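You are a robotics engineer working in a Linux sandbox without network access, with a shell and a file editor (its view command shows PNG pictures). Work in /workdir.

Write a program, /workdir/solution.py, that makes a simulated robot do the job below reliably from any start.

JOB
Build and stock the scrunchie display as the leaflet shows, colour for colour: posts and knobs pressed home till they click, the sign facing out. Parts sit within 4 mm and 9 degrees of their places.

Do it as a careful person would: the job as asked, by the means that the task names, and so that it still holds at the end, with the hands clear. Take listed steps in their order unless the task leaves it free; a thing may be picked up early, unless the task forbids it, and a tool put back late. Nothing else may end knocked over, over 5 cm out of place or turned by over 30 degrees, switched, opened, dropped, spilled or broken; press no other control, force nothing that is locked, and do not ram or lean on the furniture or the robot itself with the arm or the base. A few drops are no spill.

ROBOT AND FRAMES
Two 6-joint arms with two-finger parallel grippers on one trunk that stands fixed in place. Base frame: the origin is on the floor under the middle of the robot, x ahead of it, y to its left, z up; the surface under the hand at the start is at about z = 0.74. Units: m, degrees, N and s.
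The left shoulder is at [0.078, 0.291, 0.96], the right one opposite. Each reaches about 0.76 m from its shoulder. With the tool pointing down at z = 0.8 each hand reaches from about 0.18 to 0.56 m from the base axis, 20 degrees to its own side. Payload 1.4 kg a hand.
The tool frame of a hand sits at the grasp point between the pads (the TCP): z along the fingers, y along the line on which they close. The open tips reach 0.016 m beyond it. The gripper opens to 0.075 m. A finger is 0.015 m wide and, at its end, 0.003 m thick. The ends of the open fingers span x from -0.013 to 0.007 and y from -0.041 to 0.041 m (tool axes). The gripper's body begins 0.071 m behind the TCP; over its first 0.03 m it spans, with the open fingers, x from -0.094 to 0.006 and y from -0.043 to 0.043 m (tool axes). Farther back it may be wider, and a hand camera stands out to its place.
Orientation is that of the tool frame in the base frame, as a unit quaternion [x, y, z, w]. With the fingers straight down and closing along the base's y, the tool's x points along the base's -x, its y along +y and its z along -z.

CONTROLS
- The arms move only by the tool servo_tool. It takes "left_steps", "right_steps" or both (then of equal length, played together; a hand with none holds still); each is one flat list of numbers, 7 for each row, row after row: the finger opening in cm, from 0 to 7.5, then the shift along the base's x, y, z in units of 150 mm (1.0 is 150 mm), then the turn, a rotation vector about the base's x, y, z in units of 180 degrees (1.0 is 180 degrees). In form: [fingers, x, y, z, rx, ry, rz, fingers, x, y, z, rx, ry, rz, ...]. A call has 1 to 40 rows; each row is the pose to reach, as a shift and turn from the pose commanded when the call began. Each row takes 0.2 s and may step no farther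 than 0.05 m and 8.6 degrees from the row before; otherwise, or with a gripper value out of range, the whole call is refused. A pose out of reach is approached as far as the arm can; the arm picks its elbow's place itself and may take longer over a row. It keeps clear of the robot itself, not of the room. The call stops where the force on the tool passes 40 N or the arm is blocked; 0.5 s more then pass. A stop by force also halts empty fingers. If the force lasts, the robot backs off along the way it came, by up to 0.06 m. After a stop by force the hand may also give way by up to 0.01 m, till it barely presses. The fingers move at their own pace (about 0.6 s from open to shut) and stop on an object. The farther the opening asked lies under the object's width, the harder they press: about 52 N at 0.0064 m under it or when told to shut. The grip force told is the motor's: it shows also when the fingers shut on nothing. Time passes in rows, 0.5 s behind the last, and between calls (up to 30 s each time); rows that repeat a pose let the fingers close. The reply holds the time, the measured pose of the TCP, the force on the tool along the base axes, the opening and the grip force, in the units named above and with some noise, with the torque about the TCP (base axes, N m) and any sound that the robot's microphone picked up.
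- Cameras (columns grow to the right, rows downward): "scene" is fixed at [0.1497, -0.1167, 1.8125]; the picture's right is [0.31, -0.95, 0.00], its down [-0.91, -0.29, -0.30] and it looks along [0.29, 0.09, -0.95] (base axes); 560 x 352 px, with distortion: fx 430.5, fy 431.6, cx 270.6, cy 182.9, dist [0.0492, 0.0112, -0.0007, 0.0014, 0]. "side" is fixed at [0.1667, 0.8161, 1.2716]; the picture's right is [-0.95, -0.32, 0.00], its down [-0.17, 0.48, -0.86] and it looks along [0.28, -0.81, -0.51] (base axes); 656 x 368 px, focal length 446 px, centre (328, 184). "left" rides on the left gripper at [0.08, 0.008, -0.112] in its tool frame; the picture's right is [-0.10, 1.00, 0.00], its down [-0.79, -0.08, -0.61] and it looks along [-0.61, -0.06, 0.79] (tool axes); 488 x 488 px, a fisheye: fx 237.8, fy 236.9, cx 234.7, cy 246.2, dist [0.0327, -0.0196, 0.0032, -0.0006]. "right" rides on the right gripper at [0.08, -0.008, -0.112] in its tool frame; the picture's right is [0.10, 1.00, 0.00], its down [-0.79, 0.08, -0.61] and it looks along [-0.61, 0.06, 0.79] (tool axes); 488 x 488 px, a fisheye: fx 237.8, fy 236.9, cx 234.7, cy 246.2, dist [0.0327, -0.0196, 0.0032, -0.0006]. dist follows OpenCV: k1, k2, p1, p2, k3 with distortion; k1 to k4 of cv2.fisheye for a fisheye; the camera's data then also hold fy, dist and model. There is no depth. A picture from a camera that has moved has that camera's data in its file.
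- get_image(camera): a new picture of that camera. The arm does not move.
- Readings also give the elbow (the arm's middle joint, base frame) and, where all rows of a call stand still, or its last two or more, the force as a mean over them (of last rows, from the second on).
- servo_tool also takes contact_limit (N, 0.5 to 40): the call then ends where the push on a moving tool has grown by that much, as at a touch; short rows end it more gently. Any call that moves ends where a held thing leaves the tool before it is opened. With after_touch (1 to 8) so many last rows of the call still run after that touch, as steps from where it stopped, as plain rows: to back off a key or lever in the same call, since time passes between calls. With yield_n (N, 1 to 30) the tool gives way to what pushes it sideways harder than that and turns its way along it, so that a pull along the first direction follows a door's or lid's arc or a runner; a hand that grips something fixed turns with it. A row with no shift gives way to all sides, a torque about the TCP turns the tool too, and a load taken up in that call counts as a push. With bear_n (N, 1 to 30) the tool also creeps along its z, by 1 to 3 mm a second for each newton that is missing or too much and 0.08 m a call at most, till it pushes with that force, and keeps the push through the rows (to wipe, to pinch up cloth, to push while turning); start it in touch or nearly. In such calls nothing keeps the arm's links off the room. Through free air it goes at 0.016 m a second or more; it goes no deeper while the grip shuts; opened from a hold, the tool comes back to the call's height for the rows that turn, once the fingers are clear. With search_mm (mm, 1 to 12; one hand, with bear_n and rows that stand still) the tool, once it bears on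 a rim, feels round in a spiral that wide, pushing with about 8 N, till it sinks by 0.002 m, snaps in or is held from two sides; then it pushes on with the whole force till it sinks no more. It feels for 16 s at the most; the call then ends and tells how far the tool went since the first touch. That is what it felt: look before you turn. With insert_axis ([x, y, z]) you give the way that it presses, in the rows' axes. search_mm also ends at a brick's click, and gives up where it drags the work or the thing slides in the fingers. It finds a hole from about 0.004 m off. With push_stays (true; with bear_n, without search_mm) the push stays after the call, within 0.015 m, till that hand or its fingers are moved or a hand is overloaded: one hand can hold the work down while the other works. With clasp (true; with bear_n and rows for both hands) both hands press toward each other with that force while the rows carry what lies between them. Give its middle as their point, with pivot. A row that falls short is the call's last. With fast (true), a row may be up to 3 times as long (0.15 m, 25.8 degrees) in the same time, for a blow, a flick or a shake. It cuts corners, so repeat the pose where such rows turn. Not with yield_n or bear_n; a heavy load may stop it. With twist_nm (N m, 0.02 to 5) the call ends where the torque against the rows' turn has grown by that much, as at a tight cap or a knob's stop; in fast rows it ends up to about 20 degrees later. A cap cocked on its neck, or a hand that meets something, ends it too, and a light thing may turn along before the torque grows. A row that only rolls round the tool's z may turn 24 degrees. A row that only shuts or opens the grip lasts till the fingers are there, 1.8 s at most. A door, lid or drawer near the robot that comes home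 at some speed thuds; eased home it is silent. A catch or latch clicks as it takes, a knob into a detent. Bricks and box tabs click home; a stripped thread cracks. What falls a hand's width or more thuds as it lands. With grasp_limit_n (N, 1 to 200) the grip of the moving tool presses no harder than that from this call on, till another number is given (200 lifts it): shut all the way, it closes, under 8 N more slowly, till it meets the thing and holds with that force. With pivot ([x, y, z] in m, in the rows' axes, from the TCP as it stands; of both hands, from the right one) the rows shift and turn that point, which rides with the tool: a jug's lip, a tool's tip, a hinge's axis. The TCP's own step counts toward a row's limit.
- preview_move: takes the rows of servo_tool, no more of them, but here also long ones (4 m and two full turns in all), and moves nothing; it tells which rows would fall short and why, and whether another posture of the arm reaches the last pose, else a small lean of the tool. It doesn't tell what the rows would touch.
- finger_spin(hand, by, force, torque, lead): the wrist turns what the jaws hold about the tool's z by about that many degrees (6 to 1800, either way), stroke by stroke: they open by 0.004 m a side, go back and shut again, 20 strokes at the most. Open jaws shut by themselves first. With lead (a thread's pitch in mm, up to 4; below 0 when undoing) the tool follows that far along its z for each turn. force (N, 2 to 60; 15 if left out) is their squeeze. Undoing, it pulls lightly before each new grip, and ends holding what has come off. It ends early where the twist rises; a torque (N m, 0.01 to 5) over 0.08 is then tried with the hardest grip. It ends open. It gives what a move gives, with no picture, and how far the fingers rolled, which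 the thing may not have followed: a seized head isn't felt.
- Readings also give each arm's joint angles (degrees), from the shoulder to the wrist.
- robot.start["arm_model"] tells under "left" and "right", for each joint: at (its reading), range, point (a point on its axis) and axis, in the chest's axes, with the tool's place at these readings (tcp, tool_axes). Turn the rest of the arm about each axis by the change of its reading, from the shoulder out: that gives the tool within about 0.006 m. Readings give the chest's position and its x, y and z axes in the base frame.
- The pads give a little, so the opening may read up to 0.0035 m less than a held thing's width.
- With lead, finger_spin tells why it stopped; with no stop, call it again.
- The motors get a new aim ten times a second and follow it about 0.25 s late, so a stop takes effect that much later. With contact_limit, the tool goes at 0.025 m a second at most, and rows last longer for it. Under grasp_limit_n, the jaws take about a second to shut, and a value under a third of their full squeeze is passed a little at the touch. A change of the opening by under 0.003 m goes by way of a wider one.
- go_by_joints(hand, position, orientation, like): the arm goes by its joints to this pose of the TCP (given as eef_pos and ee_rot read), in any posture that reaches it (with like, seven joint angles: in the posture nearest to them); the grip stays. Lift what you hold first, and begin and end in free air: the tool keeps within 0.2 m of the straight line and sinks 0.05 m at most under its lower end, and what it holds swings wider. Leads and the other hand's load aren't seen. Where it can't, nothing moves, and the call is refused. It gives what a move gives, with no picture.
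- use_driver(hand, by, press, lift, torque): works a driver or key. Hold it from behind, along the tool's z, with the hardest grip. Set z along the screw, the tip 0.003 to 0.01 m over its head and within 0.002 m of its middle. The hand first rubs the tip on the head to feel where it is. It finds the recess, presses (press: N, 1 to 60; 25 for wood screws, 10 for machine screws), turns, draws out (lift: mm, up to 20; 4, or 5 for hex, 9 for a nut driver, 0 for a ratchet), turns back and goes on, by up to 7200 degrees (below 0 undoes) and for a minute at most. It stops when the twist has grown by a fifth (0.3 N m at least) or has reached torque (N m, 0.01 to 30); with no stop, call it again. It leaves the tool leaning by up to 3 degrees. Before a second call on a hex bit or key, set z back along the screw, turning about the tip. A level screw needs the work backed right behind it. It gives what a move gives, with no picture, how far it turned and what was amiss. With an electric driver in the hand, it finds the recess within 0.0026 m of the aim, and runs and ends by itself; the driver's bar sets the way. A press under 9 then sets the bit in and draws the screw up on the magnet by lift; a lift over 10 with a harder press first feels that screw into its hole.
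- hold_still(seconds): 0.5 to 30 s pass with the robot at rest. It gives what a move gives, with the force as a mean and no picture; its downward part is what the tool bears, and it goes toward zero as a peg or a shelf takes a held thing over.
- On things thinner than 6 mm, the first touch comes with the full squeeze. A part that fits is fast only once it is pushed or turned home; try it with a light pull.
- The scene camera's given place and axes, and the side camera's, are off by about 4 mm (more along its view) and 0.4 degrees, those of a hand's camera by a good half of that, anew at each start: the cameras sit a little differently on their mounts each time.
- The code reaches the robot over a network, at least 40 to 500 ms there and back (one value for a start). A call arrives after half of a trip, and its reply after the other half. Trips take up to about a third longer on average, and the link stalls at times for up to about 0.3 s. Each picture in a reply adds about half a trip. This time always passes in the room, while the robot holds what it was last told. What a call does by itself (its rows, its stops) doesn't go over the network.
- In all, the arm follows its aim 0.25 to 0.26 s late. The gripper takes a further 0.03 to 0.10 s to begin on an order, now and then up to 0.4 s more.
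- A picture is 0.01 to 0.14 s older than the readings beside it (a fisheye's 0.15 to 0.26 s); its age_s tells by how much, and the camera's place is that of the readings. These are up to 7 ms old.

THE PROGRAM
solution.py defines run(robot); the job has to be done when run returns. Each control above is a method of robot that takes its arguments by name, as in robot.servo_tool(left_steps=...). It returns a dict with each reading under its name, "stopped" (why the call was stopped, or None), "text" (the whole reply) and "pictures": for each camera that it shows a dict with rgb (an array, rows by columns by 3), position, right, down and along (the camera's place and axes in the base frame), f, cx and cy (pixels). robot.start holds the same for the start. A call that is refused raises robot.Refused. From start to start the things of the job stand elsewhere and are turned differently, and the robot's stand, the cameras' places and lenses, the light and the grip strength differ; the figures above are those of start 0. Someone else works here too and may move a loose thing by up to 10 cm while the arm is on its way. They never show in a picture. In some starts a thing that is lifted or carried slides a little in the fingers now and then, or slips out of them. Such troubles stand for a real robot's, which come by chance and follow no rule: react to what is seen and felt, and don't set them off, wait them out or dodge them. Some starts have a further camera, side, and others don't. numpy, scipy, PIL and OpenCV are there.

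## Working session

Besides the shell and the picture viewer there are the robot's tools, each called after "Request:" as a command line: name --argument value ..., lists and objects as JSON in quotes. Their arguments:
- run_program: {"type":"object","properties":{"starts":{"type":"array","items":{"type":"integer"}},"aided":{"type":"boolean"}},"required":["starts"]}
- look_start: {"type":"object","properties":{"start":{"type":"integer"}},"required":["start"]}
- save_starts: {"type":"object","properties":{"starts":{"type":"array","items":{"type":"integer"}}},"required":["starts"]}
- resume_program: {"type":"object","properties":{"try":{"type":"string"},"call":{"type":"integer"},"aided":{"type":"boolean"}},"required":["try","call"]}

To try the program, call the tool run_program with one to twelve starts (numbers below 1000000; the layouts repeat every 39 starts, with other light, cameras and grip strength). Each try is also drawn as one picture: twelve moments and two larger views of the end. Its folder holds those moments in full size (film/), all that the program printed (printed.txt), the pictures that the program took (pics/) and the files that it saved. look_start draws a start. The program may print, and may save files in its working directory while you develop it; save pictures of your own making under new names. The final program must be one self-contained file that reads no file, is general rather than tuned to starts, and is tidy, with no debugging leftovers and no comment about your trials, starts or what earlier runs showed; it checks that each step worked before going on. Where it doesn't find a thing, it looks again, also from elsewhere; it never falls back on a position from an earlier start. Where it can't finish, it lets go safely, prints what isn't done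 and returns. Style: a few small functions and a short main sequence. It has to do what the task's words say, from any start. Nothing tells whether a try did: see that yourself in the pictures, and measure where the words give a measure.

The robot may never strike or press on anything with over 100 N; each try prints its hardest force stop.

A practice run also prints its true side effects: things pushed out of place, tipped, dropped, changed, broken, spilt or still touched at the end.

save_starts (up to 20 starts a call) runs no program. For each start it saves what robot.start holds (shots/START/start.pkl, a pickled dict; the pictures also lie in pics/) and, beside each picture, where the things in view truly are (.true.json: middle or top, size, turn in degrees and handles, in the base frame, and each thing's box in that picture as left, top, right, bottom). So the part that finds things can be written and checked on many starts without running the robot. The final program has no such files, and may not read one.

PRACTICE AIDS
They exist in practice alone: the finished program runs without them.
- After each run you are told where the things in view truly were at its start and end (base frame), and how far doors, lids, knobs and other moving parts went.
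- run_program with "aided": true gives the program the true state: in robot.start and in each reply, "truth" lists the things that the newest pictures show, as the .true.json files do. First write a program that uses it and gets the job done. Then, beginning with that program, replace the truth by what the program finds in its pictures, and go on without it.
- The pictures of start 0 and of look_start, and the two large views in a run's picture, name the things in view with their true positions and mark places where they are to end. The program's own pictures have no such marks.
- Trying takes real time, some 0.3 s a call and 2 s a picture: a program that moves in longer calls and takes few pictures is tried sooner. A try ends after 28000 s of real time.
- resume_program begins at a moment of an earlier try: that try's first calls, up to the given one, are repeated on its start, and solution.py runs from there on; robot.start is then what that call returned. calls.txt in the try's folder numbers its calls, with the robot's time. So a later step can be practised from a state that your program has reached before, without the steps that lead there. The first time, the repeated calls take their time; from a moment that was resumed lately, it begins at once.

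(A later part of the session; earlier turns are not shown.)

```bash
cd /workdir; ls; wc -l src/*.py dev/lib.py; cat dev/build.py; cat solution.py; ls runs | tail -12
```

```text
bak
dev
pics
runs
shots
solution.py
src
start0
tmp
   174 src/a_geom.py
   181 src/b_vision.py
   264 src/c_world.py
   210 src/d1_plan.py
   143 src/d2_find.py
   140 src/e1_move.py
   212 src/e2_watch.py
   352 src/f_job.py
  1676 dev/lib.py
  3352 total
import glob
def source(): return ''.join(open(f).read() for f in sorted(glob.glob('/workdir/src/*_*.py')))
if __name__=='__main__': open('/workdir/dev/lib.py','w').write(source())
import sys; sys.path.insert(0,'/workdir/dev'); from signfake import run
027_start35
027_start6
028_start35
029_start25
029_start35
030_start25
031_start24
031_start25
032_start63
032_start64
033_start25
033_start64
```

```bash
cd /workdir; cat src/f_job.py
```

```text
# ---------------------------------------------------------------- the job

STACKS = {"short": ("pink", "green"), "tall": ("green", "cream", "pink", "gold"), "medium": ("gold", "green", "cream")}


def steps():
    """The leaflet's steps in order: the kind of part, its label, the post it belongs to and its seat on the plinth."""
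    def on(post, height):
        return pose([HOLE_X[post], HOLE_Y, PLINTH_HALF[2] + height])

    yield from (("post", post, post, on(post, 0)) for post in STACKS)
    yield from (("ring", stack[layer], post, on(post, (2 * layer + 1) * RING_HALF))
                for layer in range(4) for post, stack in STACKS.items() if layer < len(stack))
    yield from (("knob", None, post, on(post, POST_LENGTH[post] - TENON - PEG + KNOB_HALF)) for post in STACKS)
    yield "sign", None, None, pose([0, SLOT_Y, PLINTH_HALF[2] + SIGN_HALF[2] - SIGN_SUNK])


GRIPPED = np.r_[0.0008, 0.0006, 0.0008, np.radians([0.7, 0.7, 0.7])]
STANDING = np.r_[0.004, 0.001, 0.005, np.radians([1, 4, 0.5])]
SEEN = 0.55


def entry(kind, post, seat):
    """How far above its seat a part is just clear of what it goes into or over."""
    if kind == "ring":
        return PLINTH_HALF[2] + POST_LENGTH[post] - TENON + RING_HALF - seat[2, 3]
    return {"post": TENON, "knob": PEG, "sign": SIGN_SUNK}[kind]


def grips(arm, part):
    """Whether the fingers are as far apart as the part is wide."""
    return abs(arm.opening - WIDTH[part.kind]) < 0.003 + 0.07 * WIDTH[part.kind]


def still_held(world, arm):
    """A part that is gone from the fingers has to be found anew."""
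    if world.load(arm) and not grips(arm, world.load(arm)):
        world.remove(world.load(arm))
    return world.load(arm) is not None


def look_at_load(world, arm):
    """Makes sure that the part is still held, and sees how it lies in the fingers. That it has slid down in them,
    or a ring has swung, is believed where this explains the picture clearly better."""
    if not still_held(world, arm):
        raise Setback("the part has slipped out of the fingers")
    picture, part, belief, fits = look(world, arm), world.load(arm), world.belief, []
    slid = np.vstack([np.diag(GRIPPED), np.r_[0.005 * arm.tool()[2, :3], 0, 0, 0], np.r_[0, 0, 0, 0.09 * Y * (part.kind == "ring")]])
    before = belief.mean, belief.covariance
    for sd, doubt in ((GRIPPED / 2, 0), (slid, 0.06)):
        belief.mean, belief.covariance = (array.copy() for array in before)
        belief.loosen(part, sd)
        world.match(arm.name, picture, [part])
        fits.append((part.support - doubt, belief.mean, belief.covariance))
    part.support, belief.mean, belief.covariance = max(fits, key=lambda fit: fit[0])


def look_at_sign(world, arm, sd):
    """Looks at the face of the standing sign, which may be off by sd in its own axes."""
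    sign = world.one("sign")
    world.belief.loosen(sign, np.diag(sd) @ np.kron(np.eye(2), world.own_pose(sign)[:3, :3].T))
    look_from(world, arm, face_view(world, arm, sign), sign)


def take(world, move):
    """Looks closely at a part, grips it and lifts it."""
    part, arm = move.thing, move.arm

    def aim(height):
        return shifted(world.where(part) @ move.turn @ move.hold, height * Z)

    make_room(world, arm)
    if part.kind == "sign":
        look_at_sign(world, arm, np.r_[0.008, np.zeros(5)])
    planned, arm.grip = world.where(part), OPENING[part.kind]
    blind = behind_stand(part.corners(planned), aim(0.022) @ arm.mount).mean() > 0.4
    travel(world, arm, vantage(world, arm, planned[:3, 3], 0.85) if blind else aim(HOVER))
    world.belief.loosen(part, spread(0.001 if part.parent else 0.003))
    picture = look(world, arm, part)
    notice(world, arm.name, picture, part if part.support > SEEN else None, centre=planned[:2, 3], half=(0.14, 0.14))
    if part not in world.things or apart(world.where(part), planned) > 0.015 or \
            gaps(world, arm, arm.joints_for(aim(0)[None])[0], OPENING[part.kind]).min() < -0.004:
        raise Setback(f"things have moved about the {part.kind}")
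    if blind:
        travel(world, arm, aim(HOVER))
    glide(world, arm, aim(0.022))
    look(world, arm, *[part] * (not blind))
    if part.support < SEEN - 0.1:
        if part in loose_parts(world):
            world.remove(part)
        raise Setback(f"the {part.kind} is not where it was")
    glide(world, arm, aim(0.018), aim(0), step=0.008)
    arrive(world, arm, aim(0))
    set_grip(world, arm, 0, grasp_limit_n=SQUEEZE[part.kind])
    if not grips(arm, part):
        raise Setback(f"the fingers have missed the {part.kind}")
    frame = inverse(arm.tool()) @ world.where(part) @ move.turn
    frame[1, 3] = 0
    world.put(part, frame, GRIPPED, arm)
    glide(world, arm, shifted(arm.tool(), 0.035 * Z), step=0.007)
    if part.kind == "sign":
        set_grip(world, arm, 0, grasp_limit_n=45)
    look_at_load(world, arm)


def bring(world, arm, goal, rise):
    """Carries the held part to just over rise above its goal (a function).
    Returns a function that gives the tool's pose for each height of the part, and the height at which to let go."""
    part = world.load(arm)
    tools, costs = put_options(world, arm, part, goal(), rise + 0.02, inverse(world.own_pose(part))[None])
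    if not np.isfinite(costs.min()):
        raise Setback(f"the hand cannot get the {part.kind} to its place")
    spin = inverse(goal()) @ tools[costs.argmin(), 0] @ world.own_pose(part)

    def aim(height):
        return shifted(goal() @ pose(rotation=spin[:3, :3]) @ inverse(world.own_pose(part)), height * Z)

    travel(world, arm, aim(rise + 0.022))
    look_at_load(world, arm)
    return aim, spin[2, 3]


def thread(world, arm, aim, rise, release):
    """Lowers a ring over its post. One that has missed the post is pushed out of its pose in the fingers."""
    glide(world, arm, aim(rise + 0.006), step=0.008)
    look_at_load(world, arm)
    arrive(world, arm, aim(rise + 0.004), 0.002)
    glide(world, arm, aim(release + 0.002), step=0.006)
    arrive(world, arm, aim(release + 0.001))
    look_at_load(world, arm)
    if world.load(arm).support < 0.45:
        raise Setback("the ring has missed its post")


def push_in(world, arm, aim, rise):
    """Lines the nose of a post or knob up over its place and presses it till it clicks. Where it meets the rim
    instead, the next tries go nearer to and farther from the camera, which judges that direction worst."""
    part, ready, world.clicked = world.load(arm), rise + 0.005, False
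    target = forward(arm.side, arm.joints_for(aim(ready))[0])[0]

    def nose(tool):
        return tool @ world.own_pose(part) @ pose(-NOSE[part.kind] * Z)

    for farther in np.array([0, 1, -1, 2, -2, 3, -3, 4, -4]) * 0.0014:
        for tries in range(3):
            come_down(world, arm, target, 0.01)
            if tries == 0:
                look_at_load(world, arm)
            away = unit((nose(arm.tool()) - arm.camera())[:3, 3] * [1, 1, 0])
            miss = twist_between(shifted(nose(aim(ready)), farther * away), nose(arm.tool()))
            if np.linalg.norm(miss * [1, 1, 0.2, 0.02, 0.02, 0]) < 0.0008:
                break
            target = nudged(nose(target), -0.7 * miss) @ inverse(nose(pose()))
        for force in (17, 28):
            bear_down(world, arm, nose(arm.tool())[2, 3] - nose(aim(0))[2, 3], force)
            if world.clicked:
                return
            if abs(nose(arm.tool())[2, 3] - nose(aim(rise))[2, 3]) < 0.003:
                break
    raise Setback(f"the {part.kind} does not go in")


def touch_down(world, arm, tool):
    """Stands the held part on the surface that it should meet at this tool pose, and so learns how far it sticks out."""
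    part = world.load(arm)
    glide(world, arm, shifted(tool, 0.006 * Z), shifted(tool, -(0.011 if part.kind == "sign" else 0.002) * Z), step=0.004)
    play(world, arm, [arm.joints])
    if part.kind == "sign":
        part.frame = shifted(part.frame, ((tool - arm.tool())[2, 3] - 0.001) * tool[2, :3])


def slot_in(world, arm, aim, rise):
    """Feels for the slot with a corner of the tipped sign, draws that corner to the slot's end and lowers the rest.
    Where the slot is not found, the sign is stood in front of it, to be gripped anew."""
    sign = world.load(arm)
    corner = low_corner(inverse(world.own_pose(sign))[None])[0]

    def tool(along, across, height, tip):
        own = world.own_pose(sign) @ corner
        return aim(0) @ own @ pose([along, across, height], turn(Y, tip)) @ inverse(own)

    def corner_place():
        return (inverse(aim(0) @ world.own_pose(sign) @ corner) @ world.where(sign) @ corner)[:3, 3]

    front = -0.01 * corner[1, 1]
    touch_down(world, arm, tool(0, front, rise, 0))
    glide(world, arm, tool(0, front, rise + 0.008, 0), tool(-0.007, 0, rise + 0.006, SIGN_TIP), step=0.008)
    look_at_load(world, arm)
    target = forward(arm.side, arm.joints_for(tool(-0.007, 0, rise - 0.006, SIGN_TIP))[0])[0]
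    for next_across in np.array([0, 0, 1, -1, 0, 1, -1, 2, -2, 2, -2, 3, -3, 3, -3, 4, -4, 5, -5, 0]) * 0.0005:
        come_down(world, arm, target, 0.015)
        _, across, height = corner_place()
        if height < rise - 0.0042:
            return glide(world, arm, tool(-0.006, across, 0.003, SIGN_TIP), tool(0.006, across, 0.003, SIGN_TIP),
                         tool(0.005, across, 0, 0), tool(0.002, across, -0.004, 0), step=0.002)
        target = shifted(target, 0.8 * (next_across - across) * (world.where(sign) @ corner)[:3, 1] * [1, 1, 0])
    glide(world, arm, tool(0, 0, rise + 0.008, SIGN_TIP))
    touch_down(world, arm, tool(0, front, rise, 0))


def let_go(world, arm, frame, parent, rise):
    """Opens the fingers, draws the hand back and sees that the part has stayed in its place."""
    part, own, leeway = world.load(arm), inverse(world.where(parent)) @ frame, 0.005 if parent else 0.01
    world.put(part, inverse(world.where(parent)) @ world.where(part), spread(0), parent)
    set_grip(world, arm, min(WIDEST, arm.opening + 0.012))
    if parent and part.kind in ("post", "knob"):
        arm.command = arm.read_tool  # the push ended by a stop, and only the freed hand shows where that left it
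    glide(world, arm, shifted(arm.tool(), rise * Z))
    if part.kind == "sign":
        look_at_sign(world, arm, STANDING)
        raised = np.max((part.corners(world.own_pose(part)) - part.corners(own))[:, 2])
        stuck = parent is not None and raised > 0.003
        world.put(part, shifted(world.own_pose(part), (stuck * SIGN_SUNK - raised) * Z), spread(0.001, 0, 0.5), parent)
        if stuck or part.support < 0.4:
            world.put(part, world.where(part), spread(0.001, 0, 0.5))
            raise Setback("the sign is not down in its place")
        return
    for swing in (None, 30, -30):
        if swing:
            travel(world, arm, vantage(world, arm, frame[:3, 3], 0.91, swing))
        world.put(part, own, spread(leeway / 4, 0.0008, 1, 1), parent)
        look(world, arm, part)
        if part.support > SEEN and apart(world.own_pose(part), own) < leeway:
            return
    world.remove(part)
    raise Setback(f"the {part.kind} has not stayed in its place")


def set_down(world, arm, spot):
    aim, _ = bring(world, arm, lambda: spot, 0.005)
    touch_down(world, arm, aim(0))
    let_go(world, arm, spot, None, 0.04)


def put_aside(world, arm):
    """Sets the held part down on the mat, wherever that is easiest."""
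    part = world.load(arm)
    spots = [pose(spot, rotation) for spot in free_spots(world, part, np.array([0.38, 0.15 * arm.side, MAT_Z]))
             for rotation in ways_to_rest(part, pose())]
    hold = inverse(world.own_pose(part))[None]
    part.maybe_lying = part.kind == "knob"
    set_down(world, arm, min(spots, key=lambda spot: put_options(world, arm, part, spot, 0.025, hold)[1].min()))


def search(world, kind, label):
    """The parts of this sort that are still to be fitted; where none is known, the cameras look for one."""
    needed = sum(step[:2] == (kind, label) for step in steps()) - sum(part.fitted for part in world.all(kind, label))
    pictures = views(world)
    while not (parts := [part for part in world.all(kind, label) if not part.fitted]):
        view = next(pictures, None)
        if not view:
            raise Setback(f"no such {kind} is to be seen")
        notice(world, *view)
    return sorted(parts, key=lambda part: -part.sure)[:needed]


def fetch(world, kind, label, goal, rise):
    """Gets a part into a hand that can bring it to its goal, by way of stops on the mat where these are needed."""
    for _ in range(8):
        parts = search(world, kind, label)
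        for knob in [part for part in parts if part.maybe_lying]:
            look_round(world, knob)
        fallen = [part for part in parts if lying(world.where(part))]
        if fallen:
            spot = free_spots(world, fallen[0], world.where(fallen[0])[:3, 3] * [0, 0.5, 1] + 0.38 * X)[0]
            move = plan_move(world, fallen[:1], pose(spot), 0.025)
        else:
            move = plan_move(world, parts, goal, rise + 0.02)
        if not np.isfinite(move.cost):
            break
        take(world, move)
        if move.goal is goal:
            return move.arm
        set_down(world, move.arm, move.goal)
        move.thing.maybe_lying = bool(fallen)
    raise Setback(f"the {kind} is out of reach")


def fit(world, kind, label, post, seat):
    """One step of the leaflet."""
    plinth, rise = world.one("plinth"), entry(kind, post, seat)

    def goal():
        return world.where(plinth) @ seat

    arm = next((arm for arm in world.arms.values() if world.load(arm)), None) or fetch(world, kind, label, goal(), rise)
    aim, release = bring(world, arm, goal, rise)
    if plinth.support < 0.3:
        raise Setback("the plinth is not where it was")
    if kind == "ring":
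        thread(world, arm, aim, rise, release)
    else:
        (slot_in if kind == "sign" else push_in)(world, arm, aim, rise)
        world.belief.loosen(plinth, spread(0.0003, 0, 0.1))
    let_go(world, arm, goal(), plinth, max(rise + 0.012 - release, 0.04))


def lift_hands(world):
    for arm in world.arms.values():
        if not parked(arm):
            stay(world, arm, 3)
            if not still_held(world, arm):
                set_grip(world, arm, min(WIDEST, arm.opening + 0.012))
            lift_clear(world, arm)


def recover(world):
    """Lifts the hands clear, looks over the table again and frees the hands of what they can pick up again."""
    lift_hands(world)
    if world.all("rack"):
        survey(world)
    for arm in world.arms.values():
        if world.load(arm) and world.load(arm).kind != "post":
            put_aside(world, arm)


def attempt(world, action, *arguments):
    """Whether the action worked, at once or after a few setbacks."""
    for failures in range(6):
        try:
            if failures:
                recover(world)
            action(world, *arguments)
            return True
        except (Setback, world.robot.Refused) as reason:
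            print("Setback:", reason)
    return False


def prepare(world):
    find_fixtures(world)
    get_bearings(world)


def withdraw(world):
    """Leaves on the mat what is still held, and takes both hands out of the way."""
    for arm in world.arms.values():
        if world.load(arm):
            put_aside(world, arm)
        park(world, arm)


def run(robot):
    world, undone = World(robot), list(steps())
    if attempt(world, prepare):
        while undone and attempt(world, fit, *undone[0]):
            undone.pop(0)
    attempt(world, withdraw)
    for kind, label, post, _ in undone:
        print("Not done:", *filter(None, (label, kind)), *(["for the", post, "post"] if kind in ("ring", "knob") else []))
```

```bash
cd /workdir; cat src/d1_plan.py src/e1_move.py
```

```text
# ---------------------------------------------------------------- room to move

def finger_balls():
    """Balls (x, y, z, radius) that fill one finger; y counts from its pad."""
    level, far, thick = np.array([[-0.062, -0.09, 0.027], [-0.048, -0.07, 0.02], [-0.03, -0.046, 0.013],
                                  [-0.014, -0.03, 0.0064], [0, -0.018, 0.004], [0.016, -0.005, 0.003]]).T
    balls = [(-0.003, 0.0015, 0.0145, 0.0015)]
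    for z in (0.0108, 0.005, -0.001, -0.008, -0.017, -0.028, -0.042, -0.06):
        r, back = np.interp(z, level, thick) / 2, np.interp(z, level, far)
        count = 1 + int(np.ceil((0.007 - back - 2 * r) / max(1.6 * r, 0.009)))
        balls += [(x, r, z, r) for x in np.linspace(0.007 - r, back + r, count)]
    return np.array(balls)


FINGER_BALLS = finger_balls()
BODY_BALLS = np.array([(x, y, -0.083, 0.013) for x in np.linspace(-0.083, -0.005, 6) for y in np.linspace(-0.032, 0.032, 5)]
                      + [(-0.044, 0, -0.125, 0.05), (-0.044, 0, -0.166, 0.05), (-0.09, 0, -0.166, 0.045),
                         (0.02, 0, -0.125, 0.02), (0.05, 0, -0.128, 0.02), (0.088, 0, -0.123, 0.024)])
LINE_OF_SIGHT = np.linspace([0.08, 0, -0.112], [0.04, 0, 0.04], 12)
LEAFLET_HALF = np.array([0.03, 0.215, 0.16])
LEAFLET_ON_MAT = pose([0.085, 0, 0.006], turn(Y, 30)) @ pose(LEAFLET_HALF * [1, 0, 1])
RACK_ON_MAT = pose([0.025, 0.039, 0.016], turn(Z, -90))
RACK_SEATS, SIGN_BY_RACK = (-0.06, 0, 0.06), pose([0.165, 0, 0.016])


def solids(world):
    """All that is in the way, each with the gap that the hand must keep from it."""
    mat = world.where(world.one("mat"))
    found = [(pose([0, 0, TABLE_Z - 0.1]), [2, 2, 0.1], False, 0), (mat @ LEAFLET_ON_MAT, LEAFLET_HALF, False, 0.012)]
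    return found + [(*thing.solid(world.where(thing)),
                     0 if thing.kind in ("mat", "plinth") or thing.fitted and thing.kind == "ring" else 0.003)
                    for thing in world.things if not thing.held]


def distance_to(points, frame, half, is_round):
    local = abs(place(inverse(frame), points))
    if is_round:
        local[..., 0], local[..., 1] = np.hypot(local[..., 0], local[..., 1]), 0
    return np.linalg.norm(np.maximum(local - half, 0), axis=-1)


def load_balls(world, thing):
    """Balls that stand for a held thing, in the tool's frame."""
    frame, half, is_round = thing.solid(world.own_pose(thing))
    r = half.min()
    grid = np.stack(np.meshgrid(*[np.linspace(r - h, h - r, int(np.ceil((h - r) / 0.006)) + 1) for h in half]), -1)
    grid = grid[np.hypot(grid[..., 0], grid[..., 1]) <= (half[0] - r + 1e-4 if is_round else 1)]
    return np.c_[place(frame, grid), np.full(len(grid), r)]


def gaps(world, arm, joints, opening, load=None):
    """For a stack of joint angles: by how much the arm keeps more than the needed gap from each solid."""
    finger = FINGER_BALLS + [0, opening / 2, 0, 0]
    balls = np.vstack([finger, finger * [1, -1, 1, 1], BODY_BALLS] + ([load_balls(world, load)] if load else []))
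    tools, (read, links, _) = arm.tools_at(joints), forward(arm.side, joints)
    forearm = np.stack([links[:, 3] + share * (links[:, 2] - links[:, 3]) for share in (0, 0.2, 0.4, 0.6)], 1)
    points, radii = np.hstack([place(tools, balls[:, :3]), forearm]), np.r_[balls[:, 3], [0.045] * 4]
    room = [(distance_to(points, *shape) - radii).min(1) - gap for *shape, gap in solids(world)]
    hand, sight = np.hstack([place(tools, balls[:, :3]), place(read, balls[:, :3])]), place(tools, LINE_OF_SIGHT)
    room += [(distance_to(hand, *STAND) - np.tile(balls[:, 3], 2)).min(1) - 0.004,
             np.maximum(distance_to(sight, *STAND).min(1) - 0.008, -0.0005)]
    return np.stack(room, 1)


def stroke_cost(world, arm, tools, rise, opening):
    """How awkward it is to come straight down to each of these tool poses from rise above (inf: impossible)."""
    heights = np.linspace(0, rise, 2 + int(rise / 0.03))
    joints, spare = arm.joints_for(pose(heights[:, None, None] * Z) @ tools.reshape(-1, 4, 4))
    spare = spare.min(0)
    cost, able = np.full(len(spare), np.inf), spare > 0.5
    if able.any():
        room, spare = np.min([gaps(world, arm, level[able], opening) for level in joints], 0), spare[able]
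        cost[able] = (3 * np.sum(np.maximum(1 - room / 0.015, 0) ** 2, 1) + 3 * np.maximum(1 - spare / 15, 0) ** 2
                      + 0.3 * (joints[0, able, 5] / 90) ** 2 + 10 * np.maximum(3 - spare, 0)
                      + np.where(room.min(1) > -0.003, 10000 * np.maximum(-room.min(1), 0), np.inf))
    return cost.reshape(tools.shape[:-2])


# ---------------------------------------------------------------- choosing a grasp

PAD = np.array([-0.001, 0, 0.008])
SPINS = pose(rotation=turn(Z, np.arange(0, 360, 10)))
OPENING = {"ring": 0.073, "knob": 0.048, "post": 0.04, "sign": 0.03}
WIDTH = {"ring": 0.053, "knob": 0.026, "post": 0.0145, "sign": 0.0045}
SQUEEZE = {"ring": 8, "knob": 200, "post": 200, "sign": 10}
NOSE = {"post": TENON, "ring": RING_HALF, "knob": KNOB_HALF, "sign": SIGN_HALF[2]}
HOVER, SIGN_TIP = 0.05, 7
KNOB_TIP = 80  # a lying knob is turned by this much to stand it up; it falls the rest of the way onto its base


def lying(frame):
    return frame[2, 2] < 0.5


def grasps(thing):
    """Ways to hold a part: poses of the tool in the part's frame, and how awkward each is."""
    if thing.kind == "sign":
        ways = [(pose([x, 0, 0.013], tool_rotation(side, tilt)), abs(x) * 20 + ((tilt - 25) / 50) ** 2)
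                for x, side, tilt in product((-0.028, -0.016, -0.005, 0.005, 0.016, 0.028), (0, 180), range(-30, 61, 10))]
    elif thing.kind == "post":
        ways = [(pose(height * Z, tool_rotation(0, tilt)) @ pose([0.004, 0, 0.008]), ((tilt - 35) / 30) ** 2 + 30 * height)
                for height, tilt in product((0.03, 0.04, 0.055, 0.07), (5, 20, 35, 45))
                if height < POST_LENGTH[thing.label] - TENON - PEG]
    else:
        tilts = (-15, 0, 15, 30, 42) + (-85, -70, -55, -40, -30, 55, 70, 85) * (thing.kind == "knob")
        ways = [(pose(rotation=tool_rotation(0, tilt)), min(((tilt - 15) / 22) ** 2, 3)) for tilt in tilts]
    return np.array([way @ pose(-PAD) for way, _ in ways]), np.array([cost for _, cost in ways])


def pick_turns(thing, start):
    """How the hand may be turned against a grasp when taking a part at start, and how awkward each turn is. The round
    parts allow any spin, a lying knob may be taken a little askew, and the sign lets itself be tipped in its holder."""
    if thing.kind == "sign":
        in_holder = thing.parent and start[2, 3] > MAT_Z + SIGN_HALF[2] + 0.001
        angles, top = np.arange(-25, 26, 5) if in_holder else np.zeros(1), pose(SIGN_HALF * Z)
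        return top @ pose(rotation=turn(X, angles)) @ inverse(top), (angles / 7) ** 2
    angles = np.arange(-36, 37, 12) if lying(start) else np.zeros(1)
    turns = pose(rotation=turn(start[2, :3], angles))[:, None] @ SPINS
    return turns.reshape(-1, 4, 4), np.repeat((angles / 10) ** 2, len(SPINS))


def pick_costs(world, thing, start):
    """The cost of taking a part at start, for each arm, turn and hold."""
    (holds, awkward), (turns, strain) = grasps(thing), pick_turns(thing, start)
    picks = start @ turns[:, None] @ holds
    slanting = 8 * abs(picks[..., 2, 1]) * (thing.kind != "sign")
    return np.array([stroke_cost(world, arm, picks, HOVER, OPENING[thing.kind]) + 0.7 * parked(arm)
                     for arm in world.arms.values()]) + strain[:, None] + awkward + slanting


def low_corner(holds):
    """The sign goes into its slot with the lower corner first that is nearer to the fingers.
    For each hold: a frame at that corner, whose x points off the sign's end."""
    ends = np.sign(place(holds, [PAD])[..., 0, 0])
    return pose(rotation=turn(Z, 90 - 90 * ends)) @ pose(SIGN_HALF * [1, 0, -1])


def put_options(world, arm, thing, goal, rise, holds):
    """Tool poses (option, hold) from which a part gets to its goal, and their costs.
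    A ring on a post may be let go a little above its seat, where the hand has no room to follow it."""
    turns = SPINS[:1] if thing.kind == "sign" else SPINS
    early = (0, 0.01, 0.02) if thing.kind == "ring" and rise > 0.04 else (0,)
    tools = [shifted(goal, height * Z) @ turns[:, None] @ holds for height in early]
    costs = [stroke_cost(world, arm, level, rise - height, WIDTH[thing.kind] + 0.01) + 250 * height
             for level, height in zip(tools, early)]
    if thing.kind == "sign" and rise > 0.03:
        corner = low_corner(holds)
        tipped = goal @ corner @ pose(0.003 * Z, turn(Y, SIGN_TIP)) @ inverse(corner) @ holds
        costs = np.maximum(costs[0], stroke_cost(world, arm, tipped, 0.012, WIDTH["sign"]))
    return np.vstack(tools), np.vstack(costs)


def put_costs(world, thing, goal, rise):
    """The cost of lowering a part by rise to its goal, for each arm and hold."""
    holds = grasps(thing)[0]
    return np.array([put_options(world, arm, thing, goal, rise, holds)[1].min(0, keepdims=True) for arm in world.arms.values()])


def free_spots(world, thing, near):
    """Places on the mat where a part could be set down, the roomiest and nearest first."""
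    mat, radius = world.where(world.one("mat")), thing.solid(pose())[1][0]
    grid = lattice(np.arange(-0.245, 0.04, 0.02), np.arange(-0.31, 0.32, 0.02), [MAT_HALF[2] + NOSE[thing.kind]])
    spots, chosen = place(mat, grid).reshape(-1, 3), []
    room = np.min([distance_to(spots, *shape) for *shape, _ in solids(world)[1:] if shape[1] is not MAT_HALF], 0) - radius
    for k in np.argsort(np.linalg.norm(spots - near, axis=1) - 4 * np.minimum(room, 0.045)):
        if room[k] > 0.015 and all(np.linalg.norm(spots[k] - other) > 0.07 for other in chosen):
            chosen.append(spots[k])
    return chosen[:10]


def ways_to_rest(thing, frame):
    """The rotations in which a part that has this pose could be set down without being turned over."""
    if thing.kind == "sign" or lying(frame):
        return turn(Z, np.arange(0, 360, 30)) @ turn(Y, KNOB_TIP * lying(frame))
    return [np.eye(3)]


Move = namedtuple("Move", "cost thing arm turn hold goal")


def cheapest_move(world, thing, goal, costs):
    arm, spin, hold = np.unravel_index(costs.argmin(), costs.shape)
    return Move(costs.min(), thing, list(world.arms.values())[arm], pick_turns(thing, world.where(thing))[0][spin],
                grasps(thing)[0][hold], goal)


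def plan_move(world, parts, goal, rise):
    """The best move that takes one of these parts to the goal or, where that is awkward, to a stop on the way there."""
    putting = put_costs(world, parts[0], goal, rise)
    picking = {part: pick_costs(world, part, world.where(part)) for part in parts}
    moves = [cheapest_move(world, part, goal, picking[part] + putting) for part in parts]
    for part in [part for part in parts if part.kind != "post"]:
        for spot in free_spots(world, part, goal[:3, 3] * [0, 1, 1] + 0.35 * X):
            if min(move.cost for move in moves) < max(16, picking[part].min() + 11) or picking[part].min() == np.inf:
                break
            for stop in (pose(spot, rotation) for rotation in ways_to_rest(part, world.where(part))):
                costs = picking[part] + put_costs(world, part, stop, 0.025) + 4
                if np.isfinite(costs.min()):
                    moves.append(cheapest_move(world, part, stop, costs + np.min(pick_costs(world, part, stop) + putting)))
    return min(moves, key=lambda move: move.cost)


def parking(arm):
    return pose([0.2, 0.5 * arm.side, 0.98], tool_rotation(45 * arm.side, 10))


def parked(arm):
    return apart(arm.tool(), parking(arm)) < 0.06


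# ---------------------------------------------------------------- moving

class Setback(Exception):
    """A step did not work; it may be tried again."""


def play(world, arm, path, **options):
    """Runs one row for each set of joint angles, leading every joint by what its friction holds it back."""
    last, start = arm.joints, arm.command
    lead, rows = joints_for(arm.side, start)[0] - last, []
    for joints in path:
        lead, last = np.clip(lead + 8 * (joints - last), -FRICTION, FRICTION), joints
        before, arm.command = arm.command, forward(arm.side, joints + lead)[0]
        way = twist_between(before, arm.command)
        count = 1 + int(np.max(np.linalg.norm(way.reshape(2, 3), axis=1) / [0.048, 0.145]))
        for k in range(1, count + 1):
            step = twist_between(start, nudged(before, way * k / count))
            rows += [100 * arm.grip, *step[:3] / 0.15, *step[3:] / np.pi]
    return servo(world, arm, rows, **options)


def servo(world, arm, rows, **options):
    reply = world.call("servo_tool", **{arm.name + "_steps": [float(value) for value in rows]}, **options)
    fell_short = "out of reach" in reply["text"] and apart(arm.command, arm.read_tool) > 0.008
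    if reply["stopped"] or fell_short or "commanded pose is now the measured" in reply["text"]:
        arm.command = arm.read_tool
    return reply


def stay(world, arm, count=1, **options):
    return servo(world, arm, [100 * arm.grip, 0, 0, 0, 0, 0, 0] * count, **options)


def set_grip(world, arm, opening, **options):
    arm.grip = opening
    return stay(world, arm, 2, **options)


def glide(world, arm, *goals, step=0.015, **options):
    """Goes in straight lines through the goals, and slows down before each."""
    tools = [arm.tool()]
    for goal in goals:
        start, way = tools[-1], twist_between(tools[-1], goal)
        count = 1 + int(max(np.linalg.norm(way[:3]) / step, np.linalg.norm(way[3:]) / 0.08))
        tools += [nudged(start, way * min(1, k / (count + 0.3))) for k in range(1, count + 3)]
    return play(world, arm, arm.joints_for(np.array(tools[1:]))[0], **options)


def arrive(world, arm, goal, tolerance=0.0015, tries=3):
    """Takes out what the joints' friction has left between the tool and its goal."""
    aim = goal
    for _ in range(tries):
        miss = twist_between(arm.tool(), goal)
        if np.linalg.norm(miss * [1, 1, 0.7, 0.05, 0.05, 0.05]) < tolerance:
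            return
        aim = nudged(aim, 0.7 * miss)
        glide(world, arm, aim)


def come_down(world, arm, target, height):
    """Comes down by height to where the readings should be target, with every joint arriving from the same side
    each time, so that what friction leaves of a miss is the same each time too."""
    path = joints_for(arm.side, pose(np.arange(height, -0.001, -0.0025)[:, None] * Z) @ target)[0]
    aside = path[0] + np.where(path[0] - path[-1] < -0.001, -0.5, 0.5)
    play(world, arm, [(arm.joints + path[0]) / 2, path[0], aside, aside, *path, path[-1]])


def bear_down(world, arm, depth, force):
    """Goes straight down by depth, pushes there till the push has grown by force, and eases off again."""
    drops = np.arange(1, min(38, (depth + 0.002 * force) / 0.003)) * 0.003
    if not play(world, arm, joints_for(arm.side, pose(-drops[:, None] * Z) @ arm.read_tool)[0], contact_limit=force)["stopped"]:
        play(world, arm, [arm.joints])


def joint_line(arm, start, end):
    """Evenly spaced joint angles from start to end, close enough to be rows."""
    tools = forward(arm.side, np.linspace(start, end, 9))[0]
    pace = max(np.max(abs(np.linalg.norm(twist_between(a, b).reshape(2, 3), axis=1)) / [0.034, 0.11])
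               for a, b in zip(tools, tools[1:]))
    return np.linspace(start, end, 2 + int(8 * pace))[1:]


def route(world, arm, goal):
    """Joint angles along a short way to the goal that keeps well clear of everything."""
    def raised(tool, height):
        """The tool goes straight up while that is comfortable, and the shoulder lifts it the rest of the way."""
        lifts = np.linspace(0, max(0, height - tool[2, 3]), 12)
        joints, spare = arm.joints_for(pose(lifts[:, None] * Z) @ tool)
        last = np.flatnonzero(spare >= min(6, spare[0]))[-1]
        joints[last, 1] -= np.degrees((lifts[-1] - lifts[last]) / np.linalg.norm((tool[:3, 3] - arm_base(arm.side))[:2]))
        return np.clip(joints[last], JOINT_LOW + [2, 2, 10, 2, 2, 2], JOINT_HIGH - 2)

    start, ways = arm.tool(), []
    for height in (0, 0.83, 0.86, 0.89, 0.92, 0.95, 0.98, 1.02, 1.06):
        stops = [arm.joints, raised(start, height), raised(goal, height), raised(goal, 0)]
        way = np.vstack([joint_line(arm, a, b) for a, b in zip(stops, stops[1:])])
        fine = np.vstack([way, (way[1:] + way[:-1]) / 2])
        room = gaps(world, arm, fine, max(arm.opening, arm.grip), world.load(arm)).min(1)
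        places = arm.tools_at(fine)[:, :3, 3]
        away = np.min([np.linalg.norm((places - end[:3, 3])[:, :2], axis=1) for end in (start, goal)], 0)
        ways.append((np.min(room - np.minimum(0.4 * away, 0.025)), way))
        if ways[-1][0] > 0:
            break
    margin, way = max(ways, key=lambda entry: entry[0])
    if margin < -0.02:
        raise Setback("no free way for the arm")
    return way


def travel(world, arm, goal):
    """Goes through free air to the goal; where a row has fallen short, the way is planned anew from there."""
    for _ in range(3):
        way = route(world, arm, goal)
        for part in np.array_split(way, 1 + len(way) // 24):
            if stopped := play(world, arm, [*part, *[part[-1]] * 3])["stopped"]:
                raise Setback(f"the {arm.name} arm stopped on its way: {stopped}")
            if apart(arm.read_tool, forward(arm.side, part[-1])[0]) > 0.03:
                break
        else:
            return
    raise Setback(f"the {arm.name} arm does not get there")


def lift_clear(world, arm):
    """Goes straight up till the hand and what it holds are free of everything."""
    tools = pose(np.arange(0.02, 0.12, 0.01)[:, None] * Z) @ arm.tool()
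    joints, spare = arm.joints_for(tools)
    room = np.minimum(gaps(world, arm, joints, arm.opening, world.load(arm)).min(1), 0.008)
    glide(world, arm, tools[np.argmax(room + np.minimum(spare - 3, 0))])


def park(world, arm):
    if not parked(arm):
        travel(world, arm, parking(arm))


def make_room(world, arm):
    park(world, next(other for other in world.arms.values() if other is not arm))
```

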